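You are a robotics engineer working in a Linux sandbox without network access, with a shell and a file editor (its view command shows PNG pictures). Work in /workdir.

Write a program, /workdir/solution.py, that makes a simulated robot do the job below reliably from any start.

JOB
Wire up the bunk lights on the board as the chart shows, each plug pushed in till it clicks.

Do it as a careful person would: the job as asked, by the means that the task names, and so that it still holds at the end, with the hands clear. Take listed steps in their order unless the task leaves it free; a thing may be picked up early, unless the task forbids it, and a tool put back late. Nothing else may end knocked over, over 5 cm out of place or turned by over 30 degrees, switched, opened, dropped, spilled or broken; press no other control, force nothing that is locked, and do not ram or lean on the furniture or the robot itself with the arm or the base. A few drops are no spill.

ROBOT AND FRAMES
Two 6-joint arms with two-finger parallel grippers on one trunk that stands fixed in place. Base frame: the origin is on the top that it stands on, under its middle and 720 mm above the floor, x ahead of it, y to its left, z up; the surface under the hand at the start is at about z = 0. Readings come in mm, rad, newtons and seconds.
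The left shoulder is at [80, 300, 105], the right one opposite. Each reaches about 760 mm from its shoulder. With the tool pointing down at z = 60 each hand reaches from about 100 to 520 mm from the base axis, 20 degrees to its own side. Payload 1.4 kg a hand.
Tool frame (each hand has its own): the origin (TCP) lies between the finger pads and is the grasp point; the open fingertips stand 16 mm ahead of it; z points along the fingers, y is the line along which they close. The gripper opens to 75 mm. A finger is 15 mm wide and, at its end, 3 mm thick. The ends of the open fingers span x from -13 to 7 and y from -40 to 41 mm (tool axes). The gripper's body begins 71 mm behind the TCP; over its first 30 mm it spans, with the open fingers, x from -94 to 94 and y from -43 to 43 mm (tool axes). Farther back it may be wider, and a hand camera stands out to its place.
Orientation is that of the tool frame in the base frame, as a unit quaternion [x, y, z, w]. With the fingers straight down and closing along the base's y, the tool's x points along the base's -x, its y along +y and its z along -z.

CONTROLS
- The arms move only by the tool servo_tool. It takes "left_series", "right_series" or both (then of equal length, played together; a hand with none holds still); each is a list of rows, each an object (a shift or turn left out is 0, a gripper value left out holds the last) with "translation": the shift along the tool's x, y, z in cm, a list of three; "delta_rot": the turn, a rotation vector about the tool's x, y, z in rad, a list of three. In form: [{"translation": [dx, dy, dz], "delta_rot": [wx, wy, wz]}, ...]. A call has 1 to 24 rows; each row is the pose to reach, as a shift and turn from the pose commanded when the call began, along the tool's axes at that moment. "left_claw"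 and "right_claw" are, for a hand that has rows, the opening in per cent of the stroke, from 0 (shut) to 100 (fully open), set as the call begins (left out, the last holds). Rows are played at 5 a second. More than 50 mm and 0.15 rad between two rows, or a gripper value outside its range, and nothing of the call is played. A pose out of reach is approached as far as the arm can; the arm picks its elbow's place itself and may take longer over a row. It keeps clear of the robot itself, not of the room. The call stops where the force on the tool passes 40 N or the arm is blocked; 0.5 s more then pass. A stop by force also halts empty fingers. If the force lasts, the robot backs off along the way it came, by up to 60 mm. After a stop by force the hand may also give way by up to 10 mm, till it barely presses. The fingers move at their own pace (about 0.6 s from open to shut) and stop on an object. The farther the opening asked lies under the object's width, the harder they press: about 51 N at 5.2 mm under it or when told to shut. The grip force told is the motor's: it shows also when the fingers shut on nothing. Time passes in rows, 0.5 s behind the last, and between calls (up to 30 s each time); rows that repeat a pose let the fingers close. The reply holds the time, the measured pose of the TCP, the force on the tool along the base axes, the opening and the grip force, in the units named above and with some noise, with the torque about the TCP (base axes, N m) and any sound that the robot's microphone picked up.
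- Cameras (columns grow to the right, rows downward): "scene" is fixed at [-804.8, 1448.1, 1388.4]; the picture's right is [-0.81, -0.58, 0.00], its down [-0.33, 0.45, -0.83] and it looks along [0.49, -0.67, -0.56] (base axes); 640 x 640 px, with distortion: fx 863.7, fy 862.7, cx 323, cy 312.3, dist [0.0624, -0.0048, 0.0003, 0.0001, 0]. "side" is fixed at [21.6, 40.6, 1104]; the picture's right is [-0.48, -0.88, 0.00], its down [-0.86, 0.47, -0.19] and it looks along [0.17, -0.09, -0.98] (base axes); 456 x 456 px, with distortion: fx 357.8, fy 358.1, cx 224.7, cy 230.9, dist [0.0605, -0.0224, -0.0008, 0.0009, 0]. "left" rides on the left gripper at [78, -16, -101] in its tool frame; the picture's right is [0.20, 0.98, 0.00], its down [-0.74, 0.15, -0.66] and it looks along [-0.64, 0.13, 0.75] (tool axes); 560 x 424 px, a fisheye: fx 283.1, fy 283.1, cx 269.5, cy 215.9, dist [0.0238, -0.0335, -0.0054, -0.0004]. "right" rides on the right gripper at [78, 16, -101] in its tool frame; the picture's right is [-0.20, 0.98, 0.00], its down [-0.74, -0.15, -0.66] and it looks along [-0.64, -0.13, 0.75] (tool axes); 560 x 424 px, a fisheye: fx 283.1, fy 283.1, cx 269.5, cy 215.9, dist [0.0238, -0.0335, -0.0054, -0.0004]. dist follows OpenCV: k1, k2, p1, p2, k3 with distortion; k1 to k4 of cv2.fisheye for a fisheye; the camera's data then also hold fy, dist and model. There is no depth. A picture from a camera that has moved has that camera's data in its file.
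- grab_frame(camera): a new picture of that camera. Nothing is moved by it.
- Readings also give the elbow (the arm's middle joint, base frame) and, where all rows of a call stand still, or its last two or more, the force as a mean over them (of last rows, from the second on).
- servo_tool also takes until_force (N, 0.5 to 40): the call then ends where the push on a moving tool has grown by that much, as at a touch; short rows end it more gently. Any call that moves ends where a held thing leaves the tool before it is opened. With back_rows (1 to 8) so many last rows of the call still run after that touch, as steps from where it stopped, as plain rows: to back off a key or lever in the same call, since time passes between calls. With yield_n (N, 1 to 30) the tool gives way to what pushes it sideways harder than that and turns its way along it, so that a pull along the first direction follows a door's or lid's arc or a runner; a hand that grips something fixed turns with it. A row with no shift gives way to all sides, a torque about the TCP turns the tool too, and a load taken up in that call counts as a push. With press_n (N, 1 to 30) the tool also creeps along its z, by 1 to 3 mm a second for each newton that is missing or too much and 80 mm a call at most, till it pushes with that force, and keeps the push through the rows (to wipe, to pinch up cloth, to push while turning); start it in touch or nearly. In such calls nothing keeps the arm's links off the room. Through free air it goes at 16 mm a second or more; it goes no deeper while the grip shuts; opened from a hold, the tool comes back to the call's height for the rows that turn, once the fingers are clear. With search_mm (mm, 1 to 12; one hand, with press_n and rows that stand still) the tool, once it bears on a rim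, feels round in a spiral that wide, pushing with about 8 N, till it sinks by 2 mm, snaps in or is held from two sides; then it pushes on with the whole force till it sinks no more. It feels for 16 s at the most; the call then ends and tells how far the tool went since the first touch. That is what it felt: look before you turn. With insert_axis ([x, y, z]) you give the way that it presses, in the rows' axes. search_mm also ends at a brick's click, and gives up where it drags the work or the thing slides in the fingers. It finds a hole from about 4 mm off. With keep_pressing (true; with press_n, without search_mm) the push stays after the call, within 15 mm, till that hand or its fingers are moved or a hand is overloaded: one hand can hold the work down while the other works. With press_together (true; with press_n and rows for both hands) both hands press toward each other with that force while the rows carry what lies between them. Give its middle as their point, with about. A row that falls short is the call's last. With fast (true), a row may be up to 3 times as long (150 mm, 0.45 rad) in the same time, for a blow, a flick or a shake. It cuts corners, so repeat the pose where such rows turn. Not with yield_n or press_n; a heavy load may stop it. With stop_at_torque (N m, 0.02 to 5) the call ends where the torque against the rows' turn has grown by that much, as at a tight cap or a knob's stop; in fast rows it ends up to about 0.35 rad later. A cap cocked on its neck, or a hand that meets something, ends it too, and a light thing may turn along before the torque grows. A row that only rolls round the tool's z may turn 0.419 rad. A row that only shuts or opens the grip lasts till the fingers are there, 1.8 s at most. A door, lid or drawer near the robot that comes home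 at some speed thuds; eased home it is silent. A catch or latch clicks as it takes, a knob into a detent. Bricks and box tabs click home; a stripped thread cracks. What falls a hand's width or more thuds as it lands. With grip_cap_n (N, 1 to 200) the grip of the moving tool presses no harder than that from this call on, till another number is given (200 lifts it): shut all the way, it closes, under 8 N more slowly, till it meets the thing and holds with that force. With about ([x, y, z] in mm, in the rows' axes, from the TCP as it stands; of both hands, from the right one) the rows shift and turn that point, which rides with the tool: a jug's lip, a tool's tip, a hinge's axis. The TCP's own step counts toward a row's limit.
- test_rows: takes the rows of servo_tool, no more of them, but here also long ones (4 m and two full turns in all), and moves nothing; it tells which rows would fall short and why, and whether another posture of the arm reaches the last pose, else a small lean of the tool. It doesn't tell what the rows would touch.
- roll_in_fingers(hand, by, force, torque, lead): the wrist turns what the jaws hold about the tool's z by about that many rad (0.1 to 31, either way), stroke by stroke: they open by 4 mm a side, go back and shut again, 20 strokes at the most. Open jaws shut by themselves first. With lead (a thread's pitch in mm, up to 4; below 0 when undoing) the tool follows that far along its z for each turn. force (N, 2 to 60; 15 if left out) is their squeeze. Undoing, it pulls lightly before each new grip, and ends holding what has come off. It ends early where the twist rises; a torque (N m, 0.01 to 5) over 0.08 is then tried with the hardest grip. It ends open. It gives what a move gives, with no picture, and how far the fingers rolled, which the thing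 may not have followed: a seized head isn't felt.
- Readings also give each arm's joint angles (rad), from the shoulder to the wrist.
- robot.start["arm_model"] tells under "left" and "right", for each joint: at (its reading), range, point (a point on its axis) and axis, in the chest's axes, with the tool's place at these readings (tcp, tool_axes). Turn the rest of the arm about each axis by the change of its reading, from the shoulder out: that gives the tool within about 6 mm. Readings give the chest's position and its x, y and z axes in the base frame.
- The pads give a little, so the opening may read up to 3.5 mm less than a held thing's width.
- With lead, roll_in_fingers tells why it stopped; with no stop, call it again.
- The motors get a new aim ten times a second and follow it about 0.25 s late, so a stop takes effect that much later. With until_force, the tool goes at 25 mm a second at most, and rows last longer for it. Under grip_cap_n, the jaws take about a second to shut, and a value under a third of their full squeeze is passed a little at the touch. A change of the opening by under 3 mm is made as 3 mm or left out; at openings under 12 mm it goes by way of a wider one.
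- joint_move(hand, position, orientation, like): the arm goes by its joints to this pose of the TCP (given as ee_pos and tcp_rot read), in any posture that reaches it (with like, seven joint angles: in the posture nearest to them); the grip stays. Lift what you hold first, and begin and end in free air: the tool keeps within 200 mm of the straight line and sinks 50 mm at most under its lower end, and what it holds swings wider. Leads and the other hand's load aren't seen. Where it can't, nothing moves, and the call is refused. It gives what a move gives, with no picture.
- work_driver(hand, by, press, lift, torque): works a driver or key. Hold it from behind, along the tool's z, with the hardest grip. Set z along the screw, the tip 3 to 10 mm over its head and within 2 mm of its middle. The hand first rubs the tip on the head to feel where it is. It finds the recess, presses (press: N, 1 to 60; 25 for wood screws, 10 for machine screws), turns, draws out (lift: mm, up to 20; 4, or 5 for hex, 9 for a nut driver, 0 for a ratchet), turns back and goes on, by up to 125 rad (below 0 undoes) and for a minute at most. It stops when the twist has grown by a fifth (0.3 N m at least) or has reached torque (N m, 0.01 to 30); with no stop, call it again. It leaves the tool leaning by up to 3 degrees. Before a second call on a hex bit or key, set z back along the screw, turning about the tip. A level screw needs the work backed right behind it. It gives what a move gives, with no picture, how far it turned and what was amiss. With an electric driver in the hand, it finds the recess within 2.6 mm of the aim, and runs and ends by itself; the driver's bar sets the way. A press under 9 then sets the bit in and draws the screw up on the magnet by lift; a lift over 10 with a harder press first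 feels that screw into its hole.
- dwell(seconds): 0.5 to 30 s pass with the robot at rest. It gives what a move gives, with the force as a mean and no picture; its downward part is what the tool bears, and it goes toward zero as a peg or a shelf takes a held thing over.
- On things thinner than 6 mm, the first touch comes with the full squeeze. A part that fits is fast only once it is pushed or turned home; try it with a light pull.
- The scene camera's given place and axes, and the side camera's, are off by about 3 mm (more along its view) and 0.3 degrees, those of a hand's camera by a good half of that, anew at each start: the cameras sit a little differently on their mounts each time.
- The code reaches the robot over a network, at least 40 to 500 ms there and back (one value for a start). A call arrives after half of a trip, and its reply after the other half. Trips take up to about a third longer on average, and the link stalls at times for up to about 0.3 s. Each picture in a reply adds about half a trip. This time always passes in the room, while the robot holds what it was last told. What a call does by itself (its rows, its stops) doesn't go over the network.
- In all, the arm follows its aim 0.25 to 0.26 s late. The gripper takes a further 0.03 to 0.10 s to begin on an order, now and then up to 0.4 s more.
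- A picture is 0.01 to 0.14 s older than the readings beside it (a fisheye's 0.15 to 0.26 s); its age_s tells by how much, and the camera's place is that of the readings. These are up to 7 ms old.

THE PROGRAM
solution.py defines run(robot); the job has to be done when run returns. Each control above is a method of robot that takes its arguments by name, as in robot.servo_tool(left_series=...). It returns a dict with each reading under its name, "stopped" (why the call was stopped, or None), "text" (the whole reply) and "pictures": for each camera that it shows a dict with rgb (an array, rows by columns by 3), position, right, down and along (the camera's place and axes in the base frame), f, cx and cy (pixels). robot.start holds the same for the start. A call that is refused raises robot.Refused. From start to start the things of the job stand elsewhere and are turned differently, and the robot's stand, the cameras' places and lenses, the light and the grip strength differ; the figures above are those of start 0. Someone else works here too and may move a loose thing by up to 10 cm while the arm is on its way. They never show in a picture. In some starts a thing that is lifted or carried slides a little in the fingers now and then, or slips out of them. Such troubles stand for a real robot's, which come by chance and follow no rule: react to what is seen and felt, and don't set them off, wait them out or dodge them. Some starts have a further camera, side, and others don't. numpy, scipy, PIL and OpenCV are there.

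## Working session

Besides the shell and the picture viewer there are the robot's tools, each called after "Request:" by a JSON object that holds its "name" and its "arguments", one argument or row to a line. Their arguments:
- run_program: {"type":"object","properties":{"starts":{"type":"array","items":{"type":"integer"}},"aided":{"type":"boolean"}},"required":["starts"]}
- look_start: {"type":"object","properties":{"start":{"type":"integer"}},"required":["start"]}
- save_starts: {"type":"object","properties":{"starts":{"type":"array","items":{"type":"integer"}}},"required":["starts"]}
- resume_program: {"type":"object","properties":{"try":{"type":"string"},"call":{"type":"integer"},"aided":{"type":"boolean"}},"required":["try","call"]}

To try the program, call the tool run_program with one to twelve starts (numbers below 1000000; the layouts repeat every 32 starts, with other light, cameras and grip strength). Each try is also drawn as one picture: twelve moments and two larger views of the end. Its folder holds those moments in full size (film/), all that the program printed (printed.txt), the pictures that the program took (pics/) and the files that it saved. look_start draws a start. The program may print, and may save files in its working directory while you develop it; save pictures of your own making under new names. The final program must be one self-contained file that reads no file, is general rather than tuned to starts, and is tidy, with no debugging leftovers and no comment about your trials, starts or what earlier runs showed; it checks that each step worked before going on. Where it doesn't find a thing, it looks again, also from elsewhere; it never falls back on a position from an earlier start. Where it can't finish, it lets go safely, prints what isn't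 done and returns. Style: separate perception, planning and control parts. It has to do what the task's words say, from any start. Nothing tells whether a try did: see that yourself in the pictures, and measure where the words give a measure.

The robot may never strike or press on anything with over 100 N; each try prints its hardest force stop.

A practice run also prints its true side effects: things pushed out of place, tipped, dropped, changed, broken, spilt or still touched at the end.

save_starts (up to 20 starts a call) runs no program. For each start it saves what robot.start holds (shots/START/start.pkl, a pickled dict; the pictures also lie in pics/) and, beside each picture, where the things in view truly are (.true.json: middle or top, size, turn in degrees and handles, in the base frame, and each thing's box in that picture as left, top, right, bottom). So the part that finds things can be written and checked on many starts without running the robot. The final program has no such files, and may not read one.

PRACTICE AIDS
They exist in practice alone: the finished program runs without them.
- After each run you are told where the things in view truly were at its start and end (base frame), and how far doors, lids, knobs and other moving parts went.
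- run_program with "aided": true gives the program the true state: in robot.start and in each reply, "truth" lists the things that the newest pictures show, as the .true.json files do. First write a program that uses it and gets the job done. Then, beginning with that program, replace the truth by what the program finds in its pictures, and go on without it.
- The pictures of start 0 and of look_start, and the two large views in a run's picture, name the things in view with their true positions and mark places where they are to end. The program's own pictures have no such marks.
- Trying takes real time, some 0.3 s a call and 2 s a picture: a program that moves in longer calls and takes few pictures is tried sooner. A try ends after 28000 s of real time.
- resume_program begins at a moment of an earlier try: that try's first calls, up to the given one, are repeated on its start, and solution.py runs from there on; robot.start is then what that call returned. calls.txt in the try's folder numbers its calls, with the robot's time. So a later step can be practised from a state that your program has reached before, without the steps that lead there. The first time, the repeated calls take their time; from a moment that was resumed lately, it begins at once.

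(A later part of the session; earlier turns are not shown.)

```bash
cd /workdir; cat src/g_plan.py
```

```text
# ======================================================================================
# Planning: where a hand can be, and how it gets there
# ======================================================================================

CARRY_HEIGHT = 90.0
# Slices through a finger, in the tool frame: z, the least and the greatest x, and the thickness.
FINGER = np.array([(-62, -65, 15, 28), (-36, -44, 12, 20), (-18, -32, 12, 13), (0, -20, 11, 7), (16, -5, 7, 3)], float)


def hand_outline(opening):
    """Points on the hand's surface, in the tool frame."""
    finger = np.concatenate([FINGER[:, [1, 3, 0]], FINGER[:, [2, 3, 0]]]) + (0, opening / 2, 0)
    ring = np.array([52 * direction(heading) for heading in range(0, 360, 30)]) + (-42, 0, 0)
    camera = list(itertools.product((60, 96), (-32, 32), (-120, -86)))
    return np.concatenate([finger, finger * (1, -1, 1), *(ring - height * UP for height in (71, 110, 150)), camera])


def hand_gap(points, opening):
    """Distance of points (tool frame) from the fingers, from the space between them and from the camera."""
    x, y, z = points.T
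    least, greatest, thickness = (np.interp(z, FINGER[:, 0], column) for column in FINGER.T[1:])
    fingers = np.max([least - x, x - greatest, np.abs(y) - opening / 2 - thickness, z - FINGER[-1, 0]], 0)
    return np.minimum(fingers, np.linalg.norm(points - (78, 0, -101), axis=1) - 40)


def board_gap(points):
    """Distance of points (board frame) from the board and from all that stands behind it."""
    boxes = [(low, high) for _, low, high, _ in BLOCKS]
    boxes += [((4, y - 31, 50), (67, y + 31, GLASS_Z + 1)) for y in LAMPS.values()]
    boxes += [((70, -1e3, 0), (1e3, 1e3, 112)), ((95, -1e3, 0), (1e3, 1e3, 1e3))]
    return distance_to_boxes(points, boxes)


class Reach:
    """What one arm can do among the fixed things."""

    def __init__(self, calibration, board):
        self.calibration, self.board = calibration, board
        self.foot = calibration.kinematics.foot
        self._socket_margins = {}

    def margin(self, pose):
        return self.calibration.kinematics.margin(self.calibration.joints_for(pose))

    def socket_margin(self, socket, tilt):
        if (socket, tilt) not in self._socket_margins:
            pose = tool_pose(self.board.outward(mouth(socket)) + (-18, 0, 12), 0, tilt)
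            self._socket_margins[socket, tilt] = self.margin(pose)
        return self._socket_margins[socket, tilt]

    def gap(self, pose, opening):
        outline = hand_outline(opening)
        points = pose.outward(outline)
        posts = np.linalg.norm(points[:, None, :2] - POSTS[:, :2], axis=2) - POSTS[:, 2]
        return min(board_gap(self.board.inward(points)).min(), posts.min(), distance_to_boxes(points, PLATES).min(),
                   points[outline[:, 2] < -30, 2].min() - 12)

    def allows(self, pose, opening, gap=8.0):
        return self.margin(pose) > 0.04 and self.gap(pose, opening) > gap

    def line(self, start, goal, stride=45.0):
        """Poses after start up to goal, turning the way round that the wrist allows."""
        ends = []
        for pose in (start, goal):
            heading, tilt = heading_and_tilt(pose)
            outward = bearing(pose.p - self.foot)
            plain = tool_pose(pose.p, heading, tilt)
            ends.append(np.r_[pose.p, outward + wrap(heading - outward), tilt, rotvec(plain.R.T @ pose.R)])
        change = ends[1] - ends[0]
        angle = np.linalg.norm(change[3:5]) + np.degrees(np.linalg.norm(change[5:]))
        count = int(np.ceil(max(np.linalg.norm(change[:3]) / stride, angle / 8.0, 1e-3)))
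        steps = [ends[0] + change * (i + 1) / count for i in range(count)]
        return [tool_pose(s[:3], s[3], s[4]) @ Pose(np.zeros(3), turn(s[5:])) for s in steps]

    def trouble(self, stops, opening):
        """How far the way through these stops falls short of being free."""
        poses = [pose for a, b in zip(stops, stops[1:]) for pose in self.line(a, b)]
        return sum(max(0.0, 0.02 - self.margin(p)) * 200 + max(0.0, 4 - self.gap(p, opening)) for p in poses[:-1])

    def route(self, start, goal, opening):
        """Stops that lead from start to goal: the straight way if that is free, else the best detour."""
        best = [goal]
        least = self.trouble([start, goal], opening)
        middle = (start.p + goal.p) / 2
        for x, rise, tilt in itertools.product((middle[0], 330.0, 270.0), (0.0, 40.0), (15.0, 30.0)):
            if least < 0.5:
                break
            place = np.array([x, middle[1], min(middle[2] + rise, 150.0)])
            stops = [tool_pose(place, bearing(place - self.foot), tilt), goal]
            best, least = min((best, least), (stops, self.trouble([start] + stops, opening)), key=lambda option: option[1])
        return best

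    def parking(self):
        side = np.sign(self.foot[1])
        return tool_pose(self.foot + (170, side * 250, 130), side * 45, 15)

    def calibration_poses(self):
        """Looks at the board from two places and with three headings."""
        side = np.sign(self.foot[1])
        low, high = self.board.p[1] + BOARD_ENDS[0] + 130, self.board.p[1] + BOARD_ENDS[1] - 120
        outer = np.clip(self.foot[1] + side * 50, low, high)
        inner = outer - side * (200 if side * outer > 150 else 100)
        poses = []
        for place, heading, tilt in (((300, outer, 130), 0, 15), ((280, outer, 130), -side * 60, 8),
                                     ((300, inner, 140), 0, 15), ((290, inner, 130), side * 50, 8)):
            options = (tool_pose(place, heading * share, tilt + more) for share, more in ((1, 0), (0.8, 7), (0.6, 12)))
            poses += itertools.islice((pose for pose in options if self.margin(pose) > 0.08), 1)
        return poses


# ======================================================================================
# Planning: where to look from
# ======================================================================================

class Lookouts:
    """High poses of one hand, and what each shows of the bench."""

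    def __init__(self, reach, view, cells):
        self.poses = []
        for x, y, heading in itertools.product((190, 270, 350), range(-420, 421, 70), (-100, -70, -35, 0, 35, 70, 100)):
            options = (tool_pose([x, reach.foot[1] + y, z], heading, tilt) for z, tilt in ((150, 0), (170, 8), (125, 5)))
            self.poses += list(itertools.islice((p for p in options if reach.allows(p, LOOK_OPENING, 25)), 1))
        seat = reach.calibration.seat()
        self.quality = np.array([sight_quality(view, pose @ seat, cells) for pose in self.poses])

    def best(self, wanted, now, used):
        """The worth and the unused pose that shows most of what is wanted, with some regard to the way there."""
        effort = np.array([np.linalg.norm(now.step_to(pose) * (1, 1, 1, 300, 300, 300)) for pose in self.poses])
        worth = self.quality @ wanted / (1 + effort / 1500) * [all(pose is not other for other in used) for pose in self.poses]
        return worth.max(), self.poses[worth.argmax()]


# ======================================================================================
# Planning: grips
# ======================================================================================

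FINGER_CORNER = np.array([7.0, 0.0, 16.0])  # the fingertips' lowest point in a tilted hand
HOVER, TUG_HEIGHT = 45.0, 18.0


def raised(pose, height):
    return Pose(pose.p + height * UP, pose.R)


@dataclass
class Grip:
    """A way to take a plug.

    The hand tilts along the plug, is turned against it by skew (near 180 if it takes it backwards)
    and leans to one side, all in degrees. The jaws square the plug as they shut.
    """
    tilt: float
    skew: float
    lean: float
    cost: float

    @property
    def backwards(self):
        return abs(self.skew) > 90

    @property
    def opening(self):
        return (21.0 if self.lean else 23.0) + 0.3 * abs(wrap(2 * self.skew) / 2)

    @property
    def setback(self):
        """How far the fingers' corner lies behind the plug's origin, so that they stay clear of a socket's box."""
        return 3.0 if self.backwards else float(np.interp(self.tilt, (10, 20, 25, 30), (6.0, 8.5, 7.0, 5.5)))

    def _in_jaws(self):
        """The tool's pose in the frame of a plug that it holds forwards."""
        lean = np.radians(abs(self.lean))
        depth = (HALF_WIDTH - (self.opening / 2 + 2) * np.sin(lean)) / np.cos(lean)
        axes = tool_pose((0, 0, 0), 0, self.tilt).R
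        return Pose(np.array([-self.setback, 0, -depth]) - axes @ FINGER_CORNER, axes)

    def pose(self, plug):
        axes = Rotation.from_euler("ZX", [bearing(plug.R[:, 0]) + self.skew, self.lean], degrees=True).as_matrix()
        return Pose(plug.p, axes) @ self._in_jaws()

    def held(self):
        """The plug's pose in the tool frame."""
        return self._in_jaws().inverse() @ Pose(np.zeros(3), turn(np.pi * self.backwards * UP))

    def resembles(self, other):
        return other is not None and abs(self.tilt - other.tilt) + abs(self.skew - other.skew) + abs(self.lean - other.lean) < 8

    def footprint(self, plug):
        """The points of the bench that the fingertips come down on."""
        heading = bearing(plug.R[:, 0]) + self.skew
        across = np.linspace(self.opening / 2 - 1.5, self.opening / 2 + 3, 3)
        return np.array([plug.p * (1, 1, 0) + (x - self.setback) * direction(heading) + y * direction(heading + 90) + CABLE_RADIUS * UP
                         for x in (-2, 2, 6) for y in (*across, *-across)])


def grip_list(tilts, flips):
    skews = ((0, 0.0), (10, 0.5), (-10, 0.5), (20, 2.0), (-20, 2.0))
    leans = ((0, 0.0), (10, 1.2), (-10, 1.2), (19, 2.5), (-19, 2.5), (26, 4.0), (-26, 4.0))
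    grips = [Grip(tilt, skew + flip, lean, a + b + c + flip / 180)
             for (tilt, a), (skew, b), (lean, c), flip in itertools.product(tilts, skews, leans, flips) if b + c < 4.6]
    return sorted(grips, key=lambda grip: grip.cost)


PLUGGING_GRIPS = grip_list(((28, 0.0), (34, 0.7), (21, 1.0)), (0,))
MOVING_GRIPS = grip_list(((20, 0.0), (8, 0.3), (32, 0.3), (-5, 0.6)), (0, 180))
TUGGING_GRIPS = [grip for grip in MOVING_GRIPS if abs(grip.lean) <= 19 and abs(wrap(2 * grip.skew)) <= 20 and grip.tilt <= 20]


def can_grip(reach, grip, plug, filled):
    """Whether the hand can come down on a plug at this pose, past the plugs in the filled sockets."""
    pose = grip.pose(plug)
    if not reach.allows(pose, grip.opening, 2.5) or not reach.allows(raised(pose, HOVER), grip.opening, 0.0):
        return False
    seats = [seated(reach.board, socket).outward([x, 0, -drop]) for socket in filled for x in range(-35, 15, 7) for drop in (0, 14)]
    return not seats or hand_gap(pose.inward(seats), grip.opening).min() > HALF_WIDTH + 3


def plugging_pose(board, socket, held, offset):
    """The tool's pose at which the held plug points at the board, with its tip so far from the socket's mouth."""
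    return board @ Pose(mouth(socket) + offset - TIP * AHEAD, np.eye(3)) @ held.inverse()


def plugging_grip(reach, plug, socket, filled, extra=lambda grip: 0.0):
    """The cost and the best grip with which an arm can take the plug at this pose to the socket, or None."""
    best = None
    for grip in PLUGGING_GRIPS:
        if best and grip.cost >= best[0]:
            break
        margin = reach.socket_margin(socket, grip.tilt)
        if margin > 0.15 and can_grip(reach, grip, plug, filled):
            cost = grip.cost + 2 * ramp(-margin, -0.6, -0.15) + extra(grip)
            best = min(best or (np.inf, None), (cost, grip), key=lambda option: option[0])
    return best


# ======================================================================================
# Planning: which plug goes where, and by which hand
# ======================================================================================

# The chart: a lead's colour and its two sockets, the left one first.
CHART = [("red", "DRIVER OUT", "DIMMER IN"), ("yellow", "DIMMER OUT", "HUB IN"),
         ("white", "HUB 1", "LOWER LEFT"), ("white", "HUB 2", "UPPER LEFT"),
         ("white", "HUB 3", "LOWER RIGHT"), ("white", "HUB 4", "UPPER RIGHT")]


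def dragged(board, plug, socket):
    """Where a plug is likely to lie once the other end of its lead is in a socket."""
    anchor = seated(board, socket).outward([-70, 0, 0]) * (1, 1, 0)
    away, slack = (plug.pose.p - anchor) * (1, 1, 0), 0.85 * LEAD_LENGTHS[plug.colour] - 40
    if np.linalg.norm(away) < slack:
        return plug.pose
    return lying(*(anchor + slack * unit(away))[:2], bearing(away))


def opening_trouble(bench, reaches, plug, partner, socket, second):
    """How much trouble it promises to begin a lead with this plug and this socket; the harder end should come first."""
    board = bench.board

    def trouble(pose, target):
        options = [plugging_grip(reach, pose, target, bench.filled | {socket} - {target}) for reach in reaches]
        return min((option[0] for option in options if option), default=8.0)

    ends = np.array([seated(board, name).p for name in (socket, second)])
    cost = trouble(plug.pose, socket) + np.linalg.norm(plug.pose.p - ends[0]) / 200 + 1.5 * len(bench.failures(plug))
    if partner:
        later = dragged(board, partner, socket)
        cost += 1.2 * trouble(later, second) + np.linalg.norm(later.p - ends[1]) / 300
        cost += 1.5 * ((plug.pose.inward(partner.pose.p)[1] > 0) != (ends[1, 1] > ends[0, 1]))
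    return cost


def opening_harm(bench, plug, partner, socket, second):
    """How much a lead would get in the way of the other loose plugs, on its way and once it is plugged in."""
    ends = np.array([seated(bench.board, name).p for name in (socket, second)])
    others = np.array([p.pose.p for p in bench.plugs if p not in (plug, partner)]).reshape(-1, 3)
    before, aside = bench.board.p[0] - others[:, 0], np.abs(others[:, 1, None] - ends[:, 1])
    span = np.ptp(ends[:, 1])
    bulge = 50 + 0.5 * np.sqrt(max(LEAD_LENGTHS[plug.colour] ** 2 - span ** 2, 0))
    crossed = distance_to_line(others, plug.pose.p, ends[0] - 60 * AHEAD) < 60
    enclosed = (before < bulge) & (aside.max(1) < span + 40)
    overhung = ramp(-before, -130, -50) * ramp(-aside.min(1), -90, -45)
    return crossed.sum() + enclosed.sum() + 4.0 * overhung.sum()


def clutter_at(bench, plug, pose):
    """How much would be in the way of a plug laid down at a pose."""
    near = sum(np.linalg.norm(other.pose.p - pose.p) < 45 for other in bench.plugs if other is not plug)
    return 2.0 * near + 3.0 * bench.cover(pose.outward([[x, y, -4] for x in range(-15, 30, 5) for y in range(-20, 21, 4)])).max()


def spare_place(bench, reach, grip, plug, socket):
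    """A clear place near a plug, to lay it down again if it cannot be plugged in."""
    options = [(9.0, plug.pose)]
    for distance, heading in itertools.product((45, 75), range(0, 360, 30)):
        pose = lying(*(plug.pose.p + distance * direction(heading))[:2], plug.heading)
        if 170 < pose.p[0] < bench.board.p[0] - 70 and can_grip(reach, grip, pose, bench.filled):
            cost = np.linalg.norm(pose.p - seated(bench.board, socket).p) / 200 - np.cos(np.radians(heading - plug.heading))
            options.append((cost + clutter_at(bench, plug, pose), pose))
    return min(options, key=lambda option: option[0])[1]


def is_handy(bench, reaches, pose, socket):
    """Whether a plug left at a pose can be taken to its socket, even if its cable turns it somewhat."""
    sprung = [lying(*pose.p[:2], bearing(pose.R[:, 0]) + spring) for spring in (-18, 18)]
    return all(any(reach.socket_margin(socket, grip.tilt) > 0.15 and can_grip(reach, grip, place, bench.filled)
                   for reach in reaches for grip in PLUGGING_GRIPS[:6]) for place in sprung)


def relay_options(bench, reaches, plug, socket, anchor):
    """Ways to lay a plug where a hand can take it to its socket: (cost, hand's number, grip, two poses of the plug)."""
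    options = []
    grips = [[grip for grip in MOVING_GRIPS if can_grip(reach, grip, plug.pose, bench.filled)] for reach in reaches]
    others = np.array([p.pose.p for p in bench.plugs if p is not plug]).reshape(-1, 3)
    spots = []
    for x, y, heading in itertools.product(range(200, 371, 40), range(-560, 561, 40), range(-100, 101, 25)):
        goal = lying(x, y, heading)
        runup = lying(*goal.outward([-110, 0, 0])[:2], heading)
        if runup.p[0] < 130 or runup.p[0] > bench.board.p[0] - 60:
            continue
        if anchor is not None and max(np.linalg.norm(p.p - anchor) for p in (goal, runup)) > 0.85 * LEAD_LENGTHS[plug.colour]:
            continue
        cost = (np.linalg.norm(runup.p - plug.pose.p) + 0.3 * np.linalg.norm(goal.p - seated(bench.board, socket).p)) / 100
        cost += 2.0 * (distance_to_line(others, runup.p, goal.outward([30, 0, 0])) < 45).sum()
        cost += abs(wrap(bearing(goal.p - plug.pose.p) - heading)) / 45 + abs(wrap(heading - plug.heading)) / 60
        spots.append((cost, runup, goal))
    for cost, runup, goal in sorted(spots, key=lambda spot: spot[0]):
        if options and cost > min(option[0] for option in options):
            break
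        if not any(grips) or not is_handy(bench, reaches, goal, socket):
            continue
        cost += clutter_at(bench, plug, goal)
        for number, reach in enumerate(reaches):
            for grip in grips[number]:
                held = grip.held().inverse()
                if reach.allows(goal @ held, grip.opening) and reach.allows(raised(runup @ held, 15), grip.opening):
                    options.append((cost + grip.cost, number, grip, (runup, goal)))
                    break
    return sorted(options, key=lambda option: option[0])


def tug_ends(bench, plug, place, length, anchor):
    """Places to draw a cable to, that is held so far from its plug: (cost, the place, where the plug would trail to)."""
    ends = np.array([(x, plug.pose.p[1] + y, HALF_WIDTH) for x in range(125, 370, 40) for y in range(-400, 401, 40)])
    away = plug.pose.p - ends
    moved = np.linalg.norm(away, axis=1) - (length - BOOT_END)
    after = plug.pose.p - unit(away) * np.maximum(moved, 0)[:, None]
    cost = np.maximum(70 - moved, 0) / 18 + np.linalg.norm(ends - place.p, axis=1) / 200
    cost += 3 * ramp(after[:, 0] - bench.board.p[0], -130, -40) + 2 * ramp(-after[:, 0], -200, -130)
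    cost += np.maximum(unit(ends - place.p) @ place.R[:, 0], 0)
    outward = after[:, None, :2] - POSTS[:2, :2]
    facing = (unit(outward) * unit(away)[:, None, :2]).sum(2) - ramp(np.linalg.norm(outward, axis=2), 430, 520)
    cost += 2 * ramp(-facing.max(1), -0.3, 0.3)
    if anchor is not None:
        cost[np.linalg.norm(ends - anchor, axis=1) > 0.9 * (LEAD_LENGTHS[plug.colour] - length)] = np.inf
    others = np.array([p.pose.p for p in bench.plugs if not p.matches(plug)]).reshape(-1, 3)
    return [(cost[i] + 1.5 * (distance_to_line(others, place.p, ends[i]) < 35).sum(), ends[i],
             lying(*after[i, :2], bearing(away[i]) if moved[i] > 20 else plug.heading))
            for i in np.argsort(cost)[:25] if cost[i] < np.inf]


def tug_finish(reach, grip, place, end, trail):
    """How the held piece of cable should lie at the end of a tug: as far turned towards the trailing plug as the hand can."""
    heading = bearing(place.R[:, 0])
    for share in (1.0, 0.5, 0.0):
        finish = lying(*end[:2], heading + share * np.clip(wrap(trail - heading), -80, 80))
        way = [raised(grip.pose(pose), TUG_HEIGHT) for pose in (place, finish)]
        if reach.allows(grip.pose(finish), grip.opening) and reach.trouble(way, 4.0) < 3.0:
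            return finish
    return None


def tug_options(bench, reaches, plug, cable, socket, anchor):
    """Ways to trail a plug to a better place by its cable: (cost, hand's number, grip, the cable's pose before and after)."""
    shown, seen = bench.evidence(plug.colour, cable)
    doubt = np.cumsum(seen * (shown < 0.25) + 0.3 * (1 - seen))
    spots, options = [], []
    for index in range(4, min(len(cable) - 1, 56), 3):
        place = lying(*cable[index, :2], bearing(cable[index - 1] - cable[index + 1]))
        beside = place.outward([[x, y, CABLE_RADIUS - HALF_WIDTH] for x in (-6, 0, 6) for y in (-13, -9, 9, 13)])
        cost = index / 20 + doubt[index] / 4 + cable[index, 2] / 4 + 5 * bench.cover(beside).max()
        cost += sum(3.0 for other in bench.tugged if np.linalg.norm(other - place.p) < 25)
        cost += sum(4.0 for other in bench.plugs if np.linalg.norm(other.pose.p - place.p) < 35)
        cost += sum(3.0 for name in bench.filled if (np.abs(seated(bench.board, name).p - place.p)[:2] < (85, 15)).all())
        grips = [(number, grip) for number, reach in enumerate(reaches) for backwards in (False, True) for grip in itertools.islice(
            (grip for grip in TUGGING_GRIPS if grip.backwards == backwards and can_grip(reach, grip, place, bench.filled)), 1)]
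        if grips:
            spots += [(cost + more, index, place, grips, end, after) for more, end, after in tug_ends(bench, plug, place, index * Trace.STEP, anchor)]
    for cost, index, place, grips, end, after in sorted(spots, key=lambda spot: spot[0])[:120]:
        if options and cost > min(option[0] for option in options):
            break
        cost += clutter_at(bench, plug, after) + 2.5 * (not is_handy(bench, reaches, after, socket))
        cost += 1.5 * bench.cover(end + [(x, y, CABLE_RADIUS - HALF_WIDTH) for x in range(-20, 21, 4) for y in range(-20, 21, 4)]).max()
        for number, grip in grips:
            finish = tug_finish(reaches[number], grip, place, end, bearing(after.R[:, 0]))
            if finish:  # a short piece of cable is stiff, and points the plug as it is held
                kink = abs(wrap(bearing(finish.R[:, 0]) - bearing(after.R[:, 0]))) * ramp(-index * Trace.STEP, -160, -50)
                options.append((cost + kink / 30 + grip.cost - grip.backwards, number, grip, place, finish, after))
    return sorted(options, key=lambda option: option[0])
```

```bash
cd /workdir; cat src/e_plugs.py src/f_bench.py
```

```text
# ======================================================================================
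# Perception: plugs
# ======================================================================================
# Plug frame: the origin on its axis, x towards the barrel, z out of the upper face.

HALF_WIDTH, BEVEL = 5.6, 1.3
TIP, FRONT, REAR, BOOT_END = 25.0, 15.5, -11.5, -25.0
CABLE_RADIUS = 1.8
PLUG_SCORE, HIDDEN_PLUG_SCORE = 0.66, 0.5  # what a plug scores at least; a known one may lie partly under a cable
LEAD_COLOURS = {"white": (1.0, 1.0, 1.0), "red": (0.7, -0.5, -0.5), "yellow": (0.7, 0.4, -0.6)}


def plug_edges():
    """Rows that describe a plug's outline: a slice's middle, its axis, the outline's side, and the slice's core and rim."""
    core, rows = HALF_WIDTH - BEVEL, []
    middle, length = (FRONT + REAR) / 2, (FRONT - REAR) / 2 - BEVEL
    for side in (1, -1):
        rows += [((x, 0, 0), (1, 0, 0), (0, side, 0), (0, core, core), BEVEL) for x in np.linspace(REAR + 2.5, FRONT - 2.5, 6)]
        rows += [((x, 0, 0), (1, 0, 0), (0, side, 0), (0, 0, 0), radius)
                 for x, radius in ((-15, 3.3), (-18.5, 2.85), (-22, 2.4), (-28, CABLE_RADIUS), (-33, CABLE_RADIUS))]
        rows += [((middle, side * y, 0), (0, 1, 0), (end, 0, 0), (length, 0, core), BEVEL)
                 for end, y in ((1, 3.0), (1, 3.7), (-1, 3.6), (-1, 4.2))]
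        rows += [((middle, 0, z), (0, 0, 1), (0, side, 0), (length, core, 0), BEVEL) for z in (-2.0, 2.0)]
    return [np.array(column, float) for column in zip(*rows)]


EDGE_CENTRES, EDGE_AXES, EDGE_SIDES, EDGE_CORES, EDGE_RIMS = plug_edges()
LEVEL_EDGES = EDGE_AXES[:, 2] == 0


@dataclass(eq=False)
class Plug:
    """A loose plug as last seen; fresh tells that nothing has been carried about since."""
    colour: str
    pose: Pose
    score: float
    quality: float
    fresh: bool = True

    @property
    def heading(self):
        return bearing(self.pose.R[:, 0])

    def matches(self, other, distance=12.0):
        return self.colour == other.colour and np.linalg.norm(self.pose.p - other.pose.p) < distance


def lying(x, y, heading):
    return Pose(np.array([x, y, HALF_WIDTH]), turn(np.radians(heading) * UP))


def seated(board, socket):
    """The pose of a plug that is home in a socket."""
    return board @ Pose(mouth(socket) - (FRONT, 0, 0), np.eye(3))


def paint(colour, lead):
    """How much each pixel looks like a lead of that colour; only differences between pixels count."""
    red, green, blue = np.moveaxis(colour, -1, 0)
    if lead == "white":
        return np.log(np.minimum(np.minimum(red, green), blue) + 0.1)
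    if lead == "red":
        return (red - green - np.abs(green - blue)) / (red + 0.1)
    return (np.minimum(red, green) - blue) / (green + 0.2)


def plug_outline(eyes):
    """Points on a plug's outline as seen from each of the eyes (plug frame), and the outward normals there."""
    normals = unit(np.cross(EDGE_AXES, EDGE_CENTRES - eyes[:, None]))
    normals = normals * np.sign((normals * EDGE_SIDES).sum(-1, keepdims=True))
    return EDGE_CENTRES + np.sign(normals) * EDGE_CORES + EDGE_RIMS[:, None] * normals, normals


def misses_body(eyes, points):
    """Whether the rays from the eyes through the points pass the plug's body by (plug frame)."""
    rays = points - eyes[:, None] + 1e-9
    a = (np.array([REAR, -HALF_WIDTH, -HALF_WIDTH]) - eyes[:, None]) / rays
    b = (np.array([FRONT, HALF_WIDTH, HALF_WIDTH]) - eyes[:, None]) / rays
    return np.minimum(a, b).max(-1) > np.maximum(a, b).min(-1)


def refine_lying_plug(view, colour, pose):
    """Fits a plug's pose to the edges of its outline; also gives the share of them that was found."""
    start, stiffness, share = pose, np.diag(np.array([5, 5, 0.01, 1e-4, 1e-4, 0.2]) ** -2), 0.0
    for search in (3, 2):
        eye = pose.inward(view.pose.p)[None]
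        points, normals = plug_outline(eye)
        use = LEVEL_EDGES & misses_body(eye, points + 2 * normals)[0] & (points[0, :, 0] > BOOT_END)
        points, normals = points[0, use], normals[0, use]
        pixels = view.project(pose.outward(points))
        across = unit(view.project(pose.outward(points + EDGE_AXES[use])) - pixels)[:, ::-1] * (1, -1)
        across *= np.sign((across * (view.project(pose.outward(points + normals)) - pixels)).sum(1))[:, None]
        contrast = np.tile(unit(LEAD_COLOURS[colour]), (len(points), 1))
        shift, rise = locate_edges(view, pixels, -across, search, contrast)
        found = pixels - shift[:, None] * across
        for _ in range(4):
            now = view.project(pose.outward(points))
            slopes = [(view.project(pose.nudged(s).outward(points)) - now) / s.sum() for s in 1e-3 * np.eye(6)]
            jacobian, error = (np.stack(slopes, -1) * across[..., None]).sum(1), ((now - found) * across).sum(1)
            weight = 3.0 * ramp(rise, 0.03, 0.1) / (1 + (error / (0.5 * search)) ** 2) ** 2
            pose = pose.nudged(np.linalg.solve(jacobian.T * weight @ jacobian + stiffness,
                                               -jacobian.T @ (weight * error) - stiffness @ start.step_to(pose)))
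        share = weight.mean() / 3.0
    return pose, share


def lying_scores(view, image, trials):
    """How well plugs lying at these x, y and headings stand out in a paint image: from -1 to 1."""
    places, axes = np.c_[trials[:, :2], np.full(len(trials), HALF_WIDTH)], turn(np.radians(trials[:, 2:]) * UP)
    eyes = np.einsum("hi,hij->hj", view.pose.p - places, axes)
    points, normals = (part[:, LEVEL_EDGES] for part in plug_outline(eyes))
    beyond = np.tile([[TIP + 6, 0, 0], [TIP + 10, 0, 0], [TIP + 14, 0, 0]], (len(eyes), 1, 1))
    inner = np.concatenate([points - 1.6 * normals, np.tile([BOOT_END - 4, 0, 0], (len(eyes), 3, 1))], 1)
    outer = np.concatenate([points + 2.4 * normals, beyond], 1)
    pixels = view.project(places[:, None] + np.einsum("hij,shnj->shni", axes, np.stack([inner, outer])))
    values, known = sample(image, pixels), sample(view.clear, pixels).min(0)
    weights = misses_body(eyes, outer)
    return (np.tanh((values[0] - values[1]) / 0.25) * known * weights).sum(1) / weights.sum(1)


def fit_lying_plug(view, image, colour, near):
    """The plug that best explains a thick patch near a point, or None."""
    trials = np.array([(*(near + along * direction(heading) + aside * direction(heading + 90))[:2], heading)
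                       for along, aside, heading in itertools.product((-12, -6, 0, 6), (-2.5, 0, 2.5), range(0, 360, 12))])
    for size, keep in ((2.0, 6), (1.0, 2), (0.5, 1)):
        scores = lying_scores(view, image, trials)
        if scores.max() < 0.35:
            return None
        best = trials[np.argsort(-scores)[:keep]]
        trials = (best[:, None] + size * np.array(list(itertools.product((-1, 0, 1), (-1, 0, 1), (-3, 0, 3))))).reshape(-1, 3)
    pose, share = refine_lying_plug(view, colour, lying(*best[0]))
    return Plug(colour, pose, (2 * scores.max() + share) / 3, plug_quality(view, pose))


def plug_quality(view, pose):
    return float(sight_quality(view, view.pose, pose.outward([[TIP, 0, 0], [0, 0, 0], [BOOT_END, 0, 0]])).min())


def plug_cues(view, colour):
    """For each pixel: two measures that are higher on a plug than beside it, and one that shows its shading."""
    red, green, blue = np.moveaxis(np.log(cv2.GaussianBlur(view.colour, (0, 0), 0.7) + 0.08), -1, 0)
    if colour == "white":
        light = (red + green + blue) / 3
        return np.stack([-8 * np.abs(red - blue), 4 * light, 8 * light], -1)
    hue = 2.5 * ramp(red - green if colour == "red" else green - blue, 0.3, 1.0)
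    return np.stack([hue, hue, 0 * hue], -1)


def plug_probes(eye, colour, held):
    """Points on a plug's edges as seen from behind it, their normals and their weights.

    The outline comes first; then the crease between the top and the rear face, and the root of the boot.
    """
    points, normals = (part[0] for part in plug_outline(eye[None]))
    use = misses_body(eye[None], (points + 2 * normals)[None])[0] & (points[:, 0] > BOOT_END)
    if held:  # the nearer finger hides that side
        use &= ~((EDGE_SIDES[:, 1] * eye[1] > 0) & (EDGE_AXES[:, 0] == 1) & (EDGE_CENTRES[:, 0] > REAR))
    if colour != "white":  # the front bevel mirrors the room and shows little colour
        points = points - 0.6 * normals * (EDGE_SIDES[:, :1] > 0)
    crease = np.array([(REAR + 0.4, y, HALF_WIDTH - 0.4) for y in (-3.5, -2, 0, 2, 3.5)])
    root = np.array([np.roll(direction(angle), 1) for angle in (35, 60, 80, 100, 120, 145)])
    return (np.concatenate([points[use], crease, 3.5 * root + (REAR - 2, 0, 0)]),
            np.concatenate([normals[use], np.tile(unit([1, 0, 1]), (5, 1)), root]),
            np.r_[np.where(EDGE_AXES[use, 1] == 1, 1.7, 0.55), np.full(11, 0.6)])


def search_plug(view, colour, expected, play, grid, held):
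    """The pose of a plug near the fingers that best fits the picture, and how well it does, from 0 to 1.

    Play is the usual size of a step from the expected pose, in the plug's frame.
    The grid lists the steps that are tried, each with how many of them to either side.
    """
    points, normals, weights = plug_probes(expected.inward(view.pose.p), colour, held)
    cues = plug_cues(view, colour)
    across = 0.8 * unit(view.project(expected.outward(points + 0.5 * normals)) - view.project(expected.outward(points)))
    basis = np.array([step for step, _ in grid])
    steps = np.array(list(itertools.product(*(range(-count, count + 1) for _, count in grid)))) @ basis
    around = np.array(list(itertools.product((-1, 0, 1), repeat=len(grid)))) @ basis
    for size, count in ((0.5, 12), (0.25, 4), (0.12, 1), (0, 1)):
        pixels = view.project(expected.outward(points @ turn(steps[:, 3:]).transpose(0, 2, 1) + steps[:, None, :3]))
        rise = np.tanh(sample(cues, pixels - across) - sample(cues, pixels + across))
        fit = np.c_[rise[:, :-11, :2].max(-1), np.abs(rise[:, -11:-6, 2]), rise[:, -6:, 2]] @ weights
        best = np.argsort(1.6 * np.log1p(((steps / play) ** 2).sum(1) / 4) - fit)[:count]
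        step, steps = steps[best[0]], (steps[best, None] + size * around).reshape(-1, 6)
    return expected @ Pose(step[:3], turn(step[3:])), fit[best[0]] / weights[:None if colour == "white" else -11].sum()


def find_plug_between_fingers(view, colour, expected):
    """A plug that lies on the bench between the open fingers."""
    shift = np.eye(6)
    grid = [(1.5 * shift[0], 10), (shift[1], 5), (0.07 * shift[5], 3)]
    return search_plug(view, colour, expected, (4, 1.5, 1, 1, 1, 0.07), grid, False)


def find_held_plug(view, colour, expected):
    sight, shift = unit(-expected.inward(view.pose.p)), np.eye(6)
    grid = [(0.7 * (sight[0] * shift[2] - sight[2] * shift[0]), 14), (4 * sight @ shift[:3], 3), (0.04 * shift[4], 5), (0.7 * shift[1], 1)]
    return search_plug(view, colour, expected, (3, 0.4, 2, 1, 0.035, 1), grid, True)


# ======================================================================================
# Perception: the bench
# ======================================================================================

PITCH = 1.5
LEAD_LENGTHS = {"white": 480.0, "red": 270.0, "yellow": 270.0}  # of the cable between the boots


def local_level(image, usable):
    """The level of the bench around each point of a flat picture, leads left out."""
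    weight = usable.astype(np.float32)
    for reach in (41, 21):
        level = cv2.blur(image * weight, (reach, reach)) / (cv2.blur(weight, (reach, reach)) + 1e-4)
        weight = usable * (0.02 + (image < level + 0.06)).astype(np.float32)
    return cv2.blur(image * weight, (21, 21)) / (cv2.blur(weight, (21, 21)) + 1e-4)


class Scan:
    """One view laid flat on the bench: where it shows leads of each colour, and the plugs among them."""

    def __init__(self, view, board):
        self.eye = view.pose.p
        half = 2.3 * self.eye[2] + 50
        self.corner = np.array([20.0, self.eye[1] - half])
        xs, ys = np.arange(20.0, board.p[0] + 40, PITCH), np.arange(self.corner[1], self.eye[1] + half, PITCH)
        grid = np.stack(np.broadcast_arrays(xs[None], ys[:, None], CABLE_RADIUS), -1).astype(np.float32)
        pixels = view.project(grid)
        usable = (sample(view.clear, pixels) > 0.9) & (grain(view, view.pose, grid) < 2.4)
        bench = usable & (grid[..., 0] < board.p[0] - 2)
        self.trust = (255 * usable * ramp(-grain(view, view.pose, grid), -2.5, -1.0) ** 2).astype(np.uint8)
        self.leads, self.plugs = {}, []
        smooth = cv2.GaussianBlur(view.colour, (0, 0), 0.7)
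        plain = bench
        for colour in ("red", "yellow", "white"):
            image = paint(smooth, colour)
            flat = sample(image, pixels)
            if colour == "white":
                flat = 1.6 * (flat - local_level(flat, plain))
            else:
                plain = plain & (cv2.dilate(flat, np.ones((3, 3))) < 0.2)
            self.leads[colour] = (255 * ramp(flat, 0.1, 0.6) * usable).astype(np.uint8)
            self._find_plugs(view, image, colour, (flat > 0.33) & bench)
        self.plugs.sort(key=lambda plug: -plug.score)
        self.plugs = [p for i, p in enumerate(self.plugs) if not any(p.matches(q, 11) for q in self.plugs[:i])]

    def _find_plugs(self, view, image, colour, mask):
        thickness = cv2.distanceTransform(mask.astype(np.uint8), cv2.DIST_L2, 5) * PITCH
        for _ in range(30):
            row, col = np.unravel_index(thickness.argmax(), thickness.shape)
            if thickness[row, col] < 4.8:
                break
            cv2.circle(thickness, (int(col), int(row)), int(13 / PITCH), 0, -1)
            spot = np.r_[self.corner + PITCH * np.array([col, row]), CABLE_RADIUS]
            spot += (self.eye - spot) * (HALF_WIDTH - CABLE_RADIUS) / self.eye[2]
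            if all(np.linalg.norm(plug.pose.inward(spot) / (22, 10, 10)) > 1 for plug in self.plugs):
                plug = fit_lying_plug(view, image, colour, spot)
                if plug and plug.score > PLUG_SCORE:
                    self.plugs.append(plug)

    def cells(self, points):
        """Where points (x, y, z) appear in the flat picture."""
        flat = self.eye[:2] + (points[..., :2] - self.eye[:2]) * (self.eye[2] - CABLE_RADIUS) / (self.eye[2] - points[..., 2:])
        return (flat - self.corner) / PITCH

    def cover(self, points):
        """From 0 to 1: how surely a lead of any colour lies at each point."""
        return np.max([sample(image, self.cells(points)) for image in self.leads.values()], 0) / 255.0


class Bench:
    """What is known of the bench: the loose plugs, the filled sockets, and what has been seen since the last change."""

    def __init__(self, board):
        self.board = board
        cells = np.array([(x, y, 0.0) for x in np.arange(80, board.p[0], 28)
                          for y in board.p[1] + np.arange(BOARD_ENDS[0] - 130, BOARD_ENDS[1] + 130, 28)])
        self.cells = cells[(np.linalg.norm(cells[:, None, :2] - POSTS[:, :2], axis=2) > POSTS[:, 2] + 10).all(1)]
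        self.plugs, self.filled = [], set()
        self.mishaps = []  # a plug as it lay, and the hand and grip that did not get it
        self.tugged = []  # the places where cables have been taken
        self.disturb()

    def disturb(self):
        self.seen, self.scans, self.looked_from = np.zeros(len(self.cells)), [], []
        for plug in self.plugs:
            plug.fresh = False

    def _is_seated(self, plug, eye):
        sight = unit(plug.pose.p - eye)
        return any(np.linalg.norm(np.cross(seated(self.board, socket).p - eye, sight)) < 12 for socket in self.filled)

    def absorb(self, view):
        scan = Scan(view, self.board)
        scan.plugs = [plug for plug in scan.plugs if not self._is_seated(plug, scan.eye)]
        new = list(scan.plugs)
        for known in list(self.plugs):
            again = min(new, key=lambda plug: np.linalg.norm(plug.pose.p - known.pose.p), default=None)
            if again and again.matches(known):
                new.remove(again)
            elif plug_quality(view, known.pose) > 0.6:
                again = fit_lying_plug(view, paint(view.colour, known.colour), known.colour, known.pose.p)
                if not (again and again.score > HIDDEN_PLUG_SCORE and again.matches(known, 6.0)
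                        and abs(wrap(again.heading - known.heading)) < 20):
                    self.plugs.remove(known)
                    continue
            else:
                continue
            if again.quality >= min(known.quality if known.fresh else 0, 0.95):
                known.pose, known.score, known.quality, known.fresh = again.pose, again.score, again.quality, True
        self.plugs += new
        self.seen = 1 - (1 - self.seen) * (1 - sight_quality(view, view.pose, self.cells))
        self.scans.append(scan)
        return scan

    def loose(self, colour):
        return [plug for plug in self.plugs if plug.colour == colour]

    def blame(self, plug, side=None, grip=None):
        self.mishaps.append((Plug(plug.colour, plug.pose, 0.0, 0.0), side, grip))

    def failures(self, plug):
        """The hands and grips that have failed on a plug at about this place."""
        return [(side, grip) for there, side, grip in self.mishaps if there.matches(plug, 35.0)]

    def forgive(self, plug, keep=0):
        """Forgets all but the latest few failures at a plug's place."""
        near = [mishap for mishap in self.mishaps if mishap[0].matches(plug, 35.0)]
        self.mishaps = [mishap for mishap in self.mishaps if not mishap[0].matches(plug, 35.0)] + near[::-1][:keep][::-1]

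    def evidence(self, colour, points):
        """For each point, from 0 to 1: how much the pictures show a lead of this colour there, and how well they see it."""
        shown, trust = np.zeros((2,) + points.shape[:-1])
        for scan in self.scans[-10:]:
            cells = scan.cells(points)
            weight = sample(scan.trust, cells) / 255.0
            shown, trust = shown + weight * sample(scan.leads[colour], cells) / 255.0, trust + weight
        return shown / (trust + 1e-6), np.minimum(trust / 0.25, 1.0)

    def cover(self, points):
        """From 0 to 1: how surely a lead lies at each point, by the newest picture that shows it."""
        cover = np.zeros(points.shape[:-1])
        for scan in self.scans:
            cover = np.where(sample(scan.trust, scan.cells(points)) > 50, scan.cover(points), cover)
        return cover


class Trace:
    """Follows a cable through the pictures from a plug's boot, keeping many smooth ways open at once."""

    STEP = 6.0
    TURNS = np.radians([-22, -14, -8, -3.5, 0, 3.5, 8, 14, 22])
    CLIMBS = np.radians([-12, 0, 12])

    def __init__(self, bench, colour, plug, length):
        self.length = length
        turns, climbs = (part.ravel() for part in np.meshgrid(self.TURNS, self.CLIMBS))
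        points, score = plug.outward([[BOOT_END, 0, 0]]), np.zeros(1)
        heading, slope, bend = np.radians([bearing(-plug.R[:, 0])]), np.zeros(1), np.zeros(1)
        self.stages = [(points, heading, score, None)]
        for _ in range(int(length / self.STEP) + 6):
            parent = np.repeat(np.arange(len(points)), len(turns))
            turn_by, climb = np.tile(turns, len(points)), np.tile(climbs, len(points))
            middle, slope = heading[parent] + turn_by / 2, np.clip(slope[parent] + climb, -1.2, 1.2)
            way = np.stack([np.cos(middle) * np.cos(slope), np.sin(middle) * np.cos(slope), np.sin(slope)], 1)
            points = points[parent] + self.STEP * way
            grounded = points[:, 2] < CABLE_RADIUS + 0.5
            points[grounded, 2], slope[grounded] = CABLE_RADIUS, 0.0
            shown, seen = bench.evidence(colour, points)
            score = score[parent] + seen * (shown - 0.45) - 0.1 * (1 - seen) - 0.12 * ramp(points[:, 2], 2, 30) - 0.5 * ramp(points[:, 2], 70, 120)
            score -= 1.5 * turn_by ** 2 + 2.5 * (turn_by - bend[parent]) ** 2 + 2.0 * climb ** 2
            kept = self._best(points, middle, score)
            points, score, slope, bend = points[kept], score[kept], slope[kept], turn_by[kept]
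            heading = middle[kept] + bend / 2
            self.stages.append((points, heading, score, parent[kept]))

    @staticmethod
    def _best(points, heading, score):
        """The best ways, but only a few from each place, so that one good cable does not crowd out the rest."""
        order = np.argsort(-score)[:9000]
        for size, angle, count in (((2, 2, 3), 0.12, 1), ((14, 14, 14), 0.8, 10)):
            cells = np.floor(np.c_[points[order] / size, heading[order] % (2 * np.pi) / angle]) @ (1e9, 1e5, 100, 1)
            by_cell = np.argsort(cells, kind="stable")
            rank = np.arange(len(order)) - np.searchsorted(cells[by_cell], cells[by_cell])
            order = order[np.sort(by_cell[rank < count])]
        return order[:1000]

    def path(self):
        """The points of the best way."""
        points, index = [], 0
        for stage_points, _, _, parents in self.stages[int(self.length / self.STEP)::-1]:
            points.append(stage_points[index])
            index = parents is not None and parents[index]
        return np.array(points[::-1])

    def into(self, plug):
        """The score of the best way that runs into a plug's boot; less if a much better one ends elsewhere, and 0 at least."""
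        best = 0.0
        for stage, (points, heading, score, _) in enumerate(self.stages):
            miss = ((plug.inward(points) - (BOOT_END, 0, 0)) / (6, 3, 8)) ** 2
            total = score - miss.sum(1) - (wrap(np.degrees(heading) - bearing(plug.R[:, 0])) / 25) ** 2
            lack = self.length - stage * self.STEP
            best = max(best, total.max() + 0.4 * lack / self.STEP - (lack / 15) ** 2)
        free = self.stages[int(self.length / self.STEP)][2][0]
        return max(best - max(free - 6.0 - best, 0.0), 0.0)


def weigh_ends(bench, colour, anchor, plugs, suspects):
    """How much the pictures speak for each of the plugs being on the anchor's lead, and the likeliest run of that cable.

    If following the cable from the anchor leaves doubt, it is followed from the suspects too:
    a plug whose cable ends in another loose plug is not the one.
    """
    onward = Trace(bench, colour, anchor, LEAD_LENGTHS[colour])
    weights = {plug: onward.into(plug.pose) for plug in plugs}
    if sum(weight > 15 for weight in weights.values()) != 1 or max(weights.values()) < 28:
        for plug in plugs:
            if plug in suspects or weights[plug]:
                back = Trace(bench, colour, plug.pose, LEAD_LENGTHS[colour])
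                foreign = max((back.into(other.pose) for other in bench.loose(colour) if other is not plug), default=0.0)
                weights[plug] = max(weights[plug], back.into(anchor)) - foreign
    return weights, onward.path()
```

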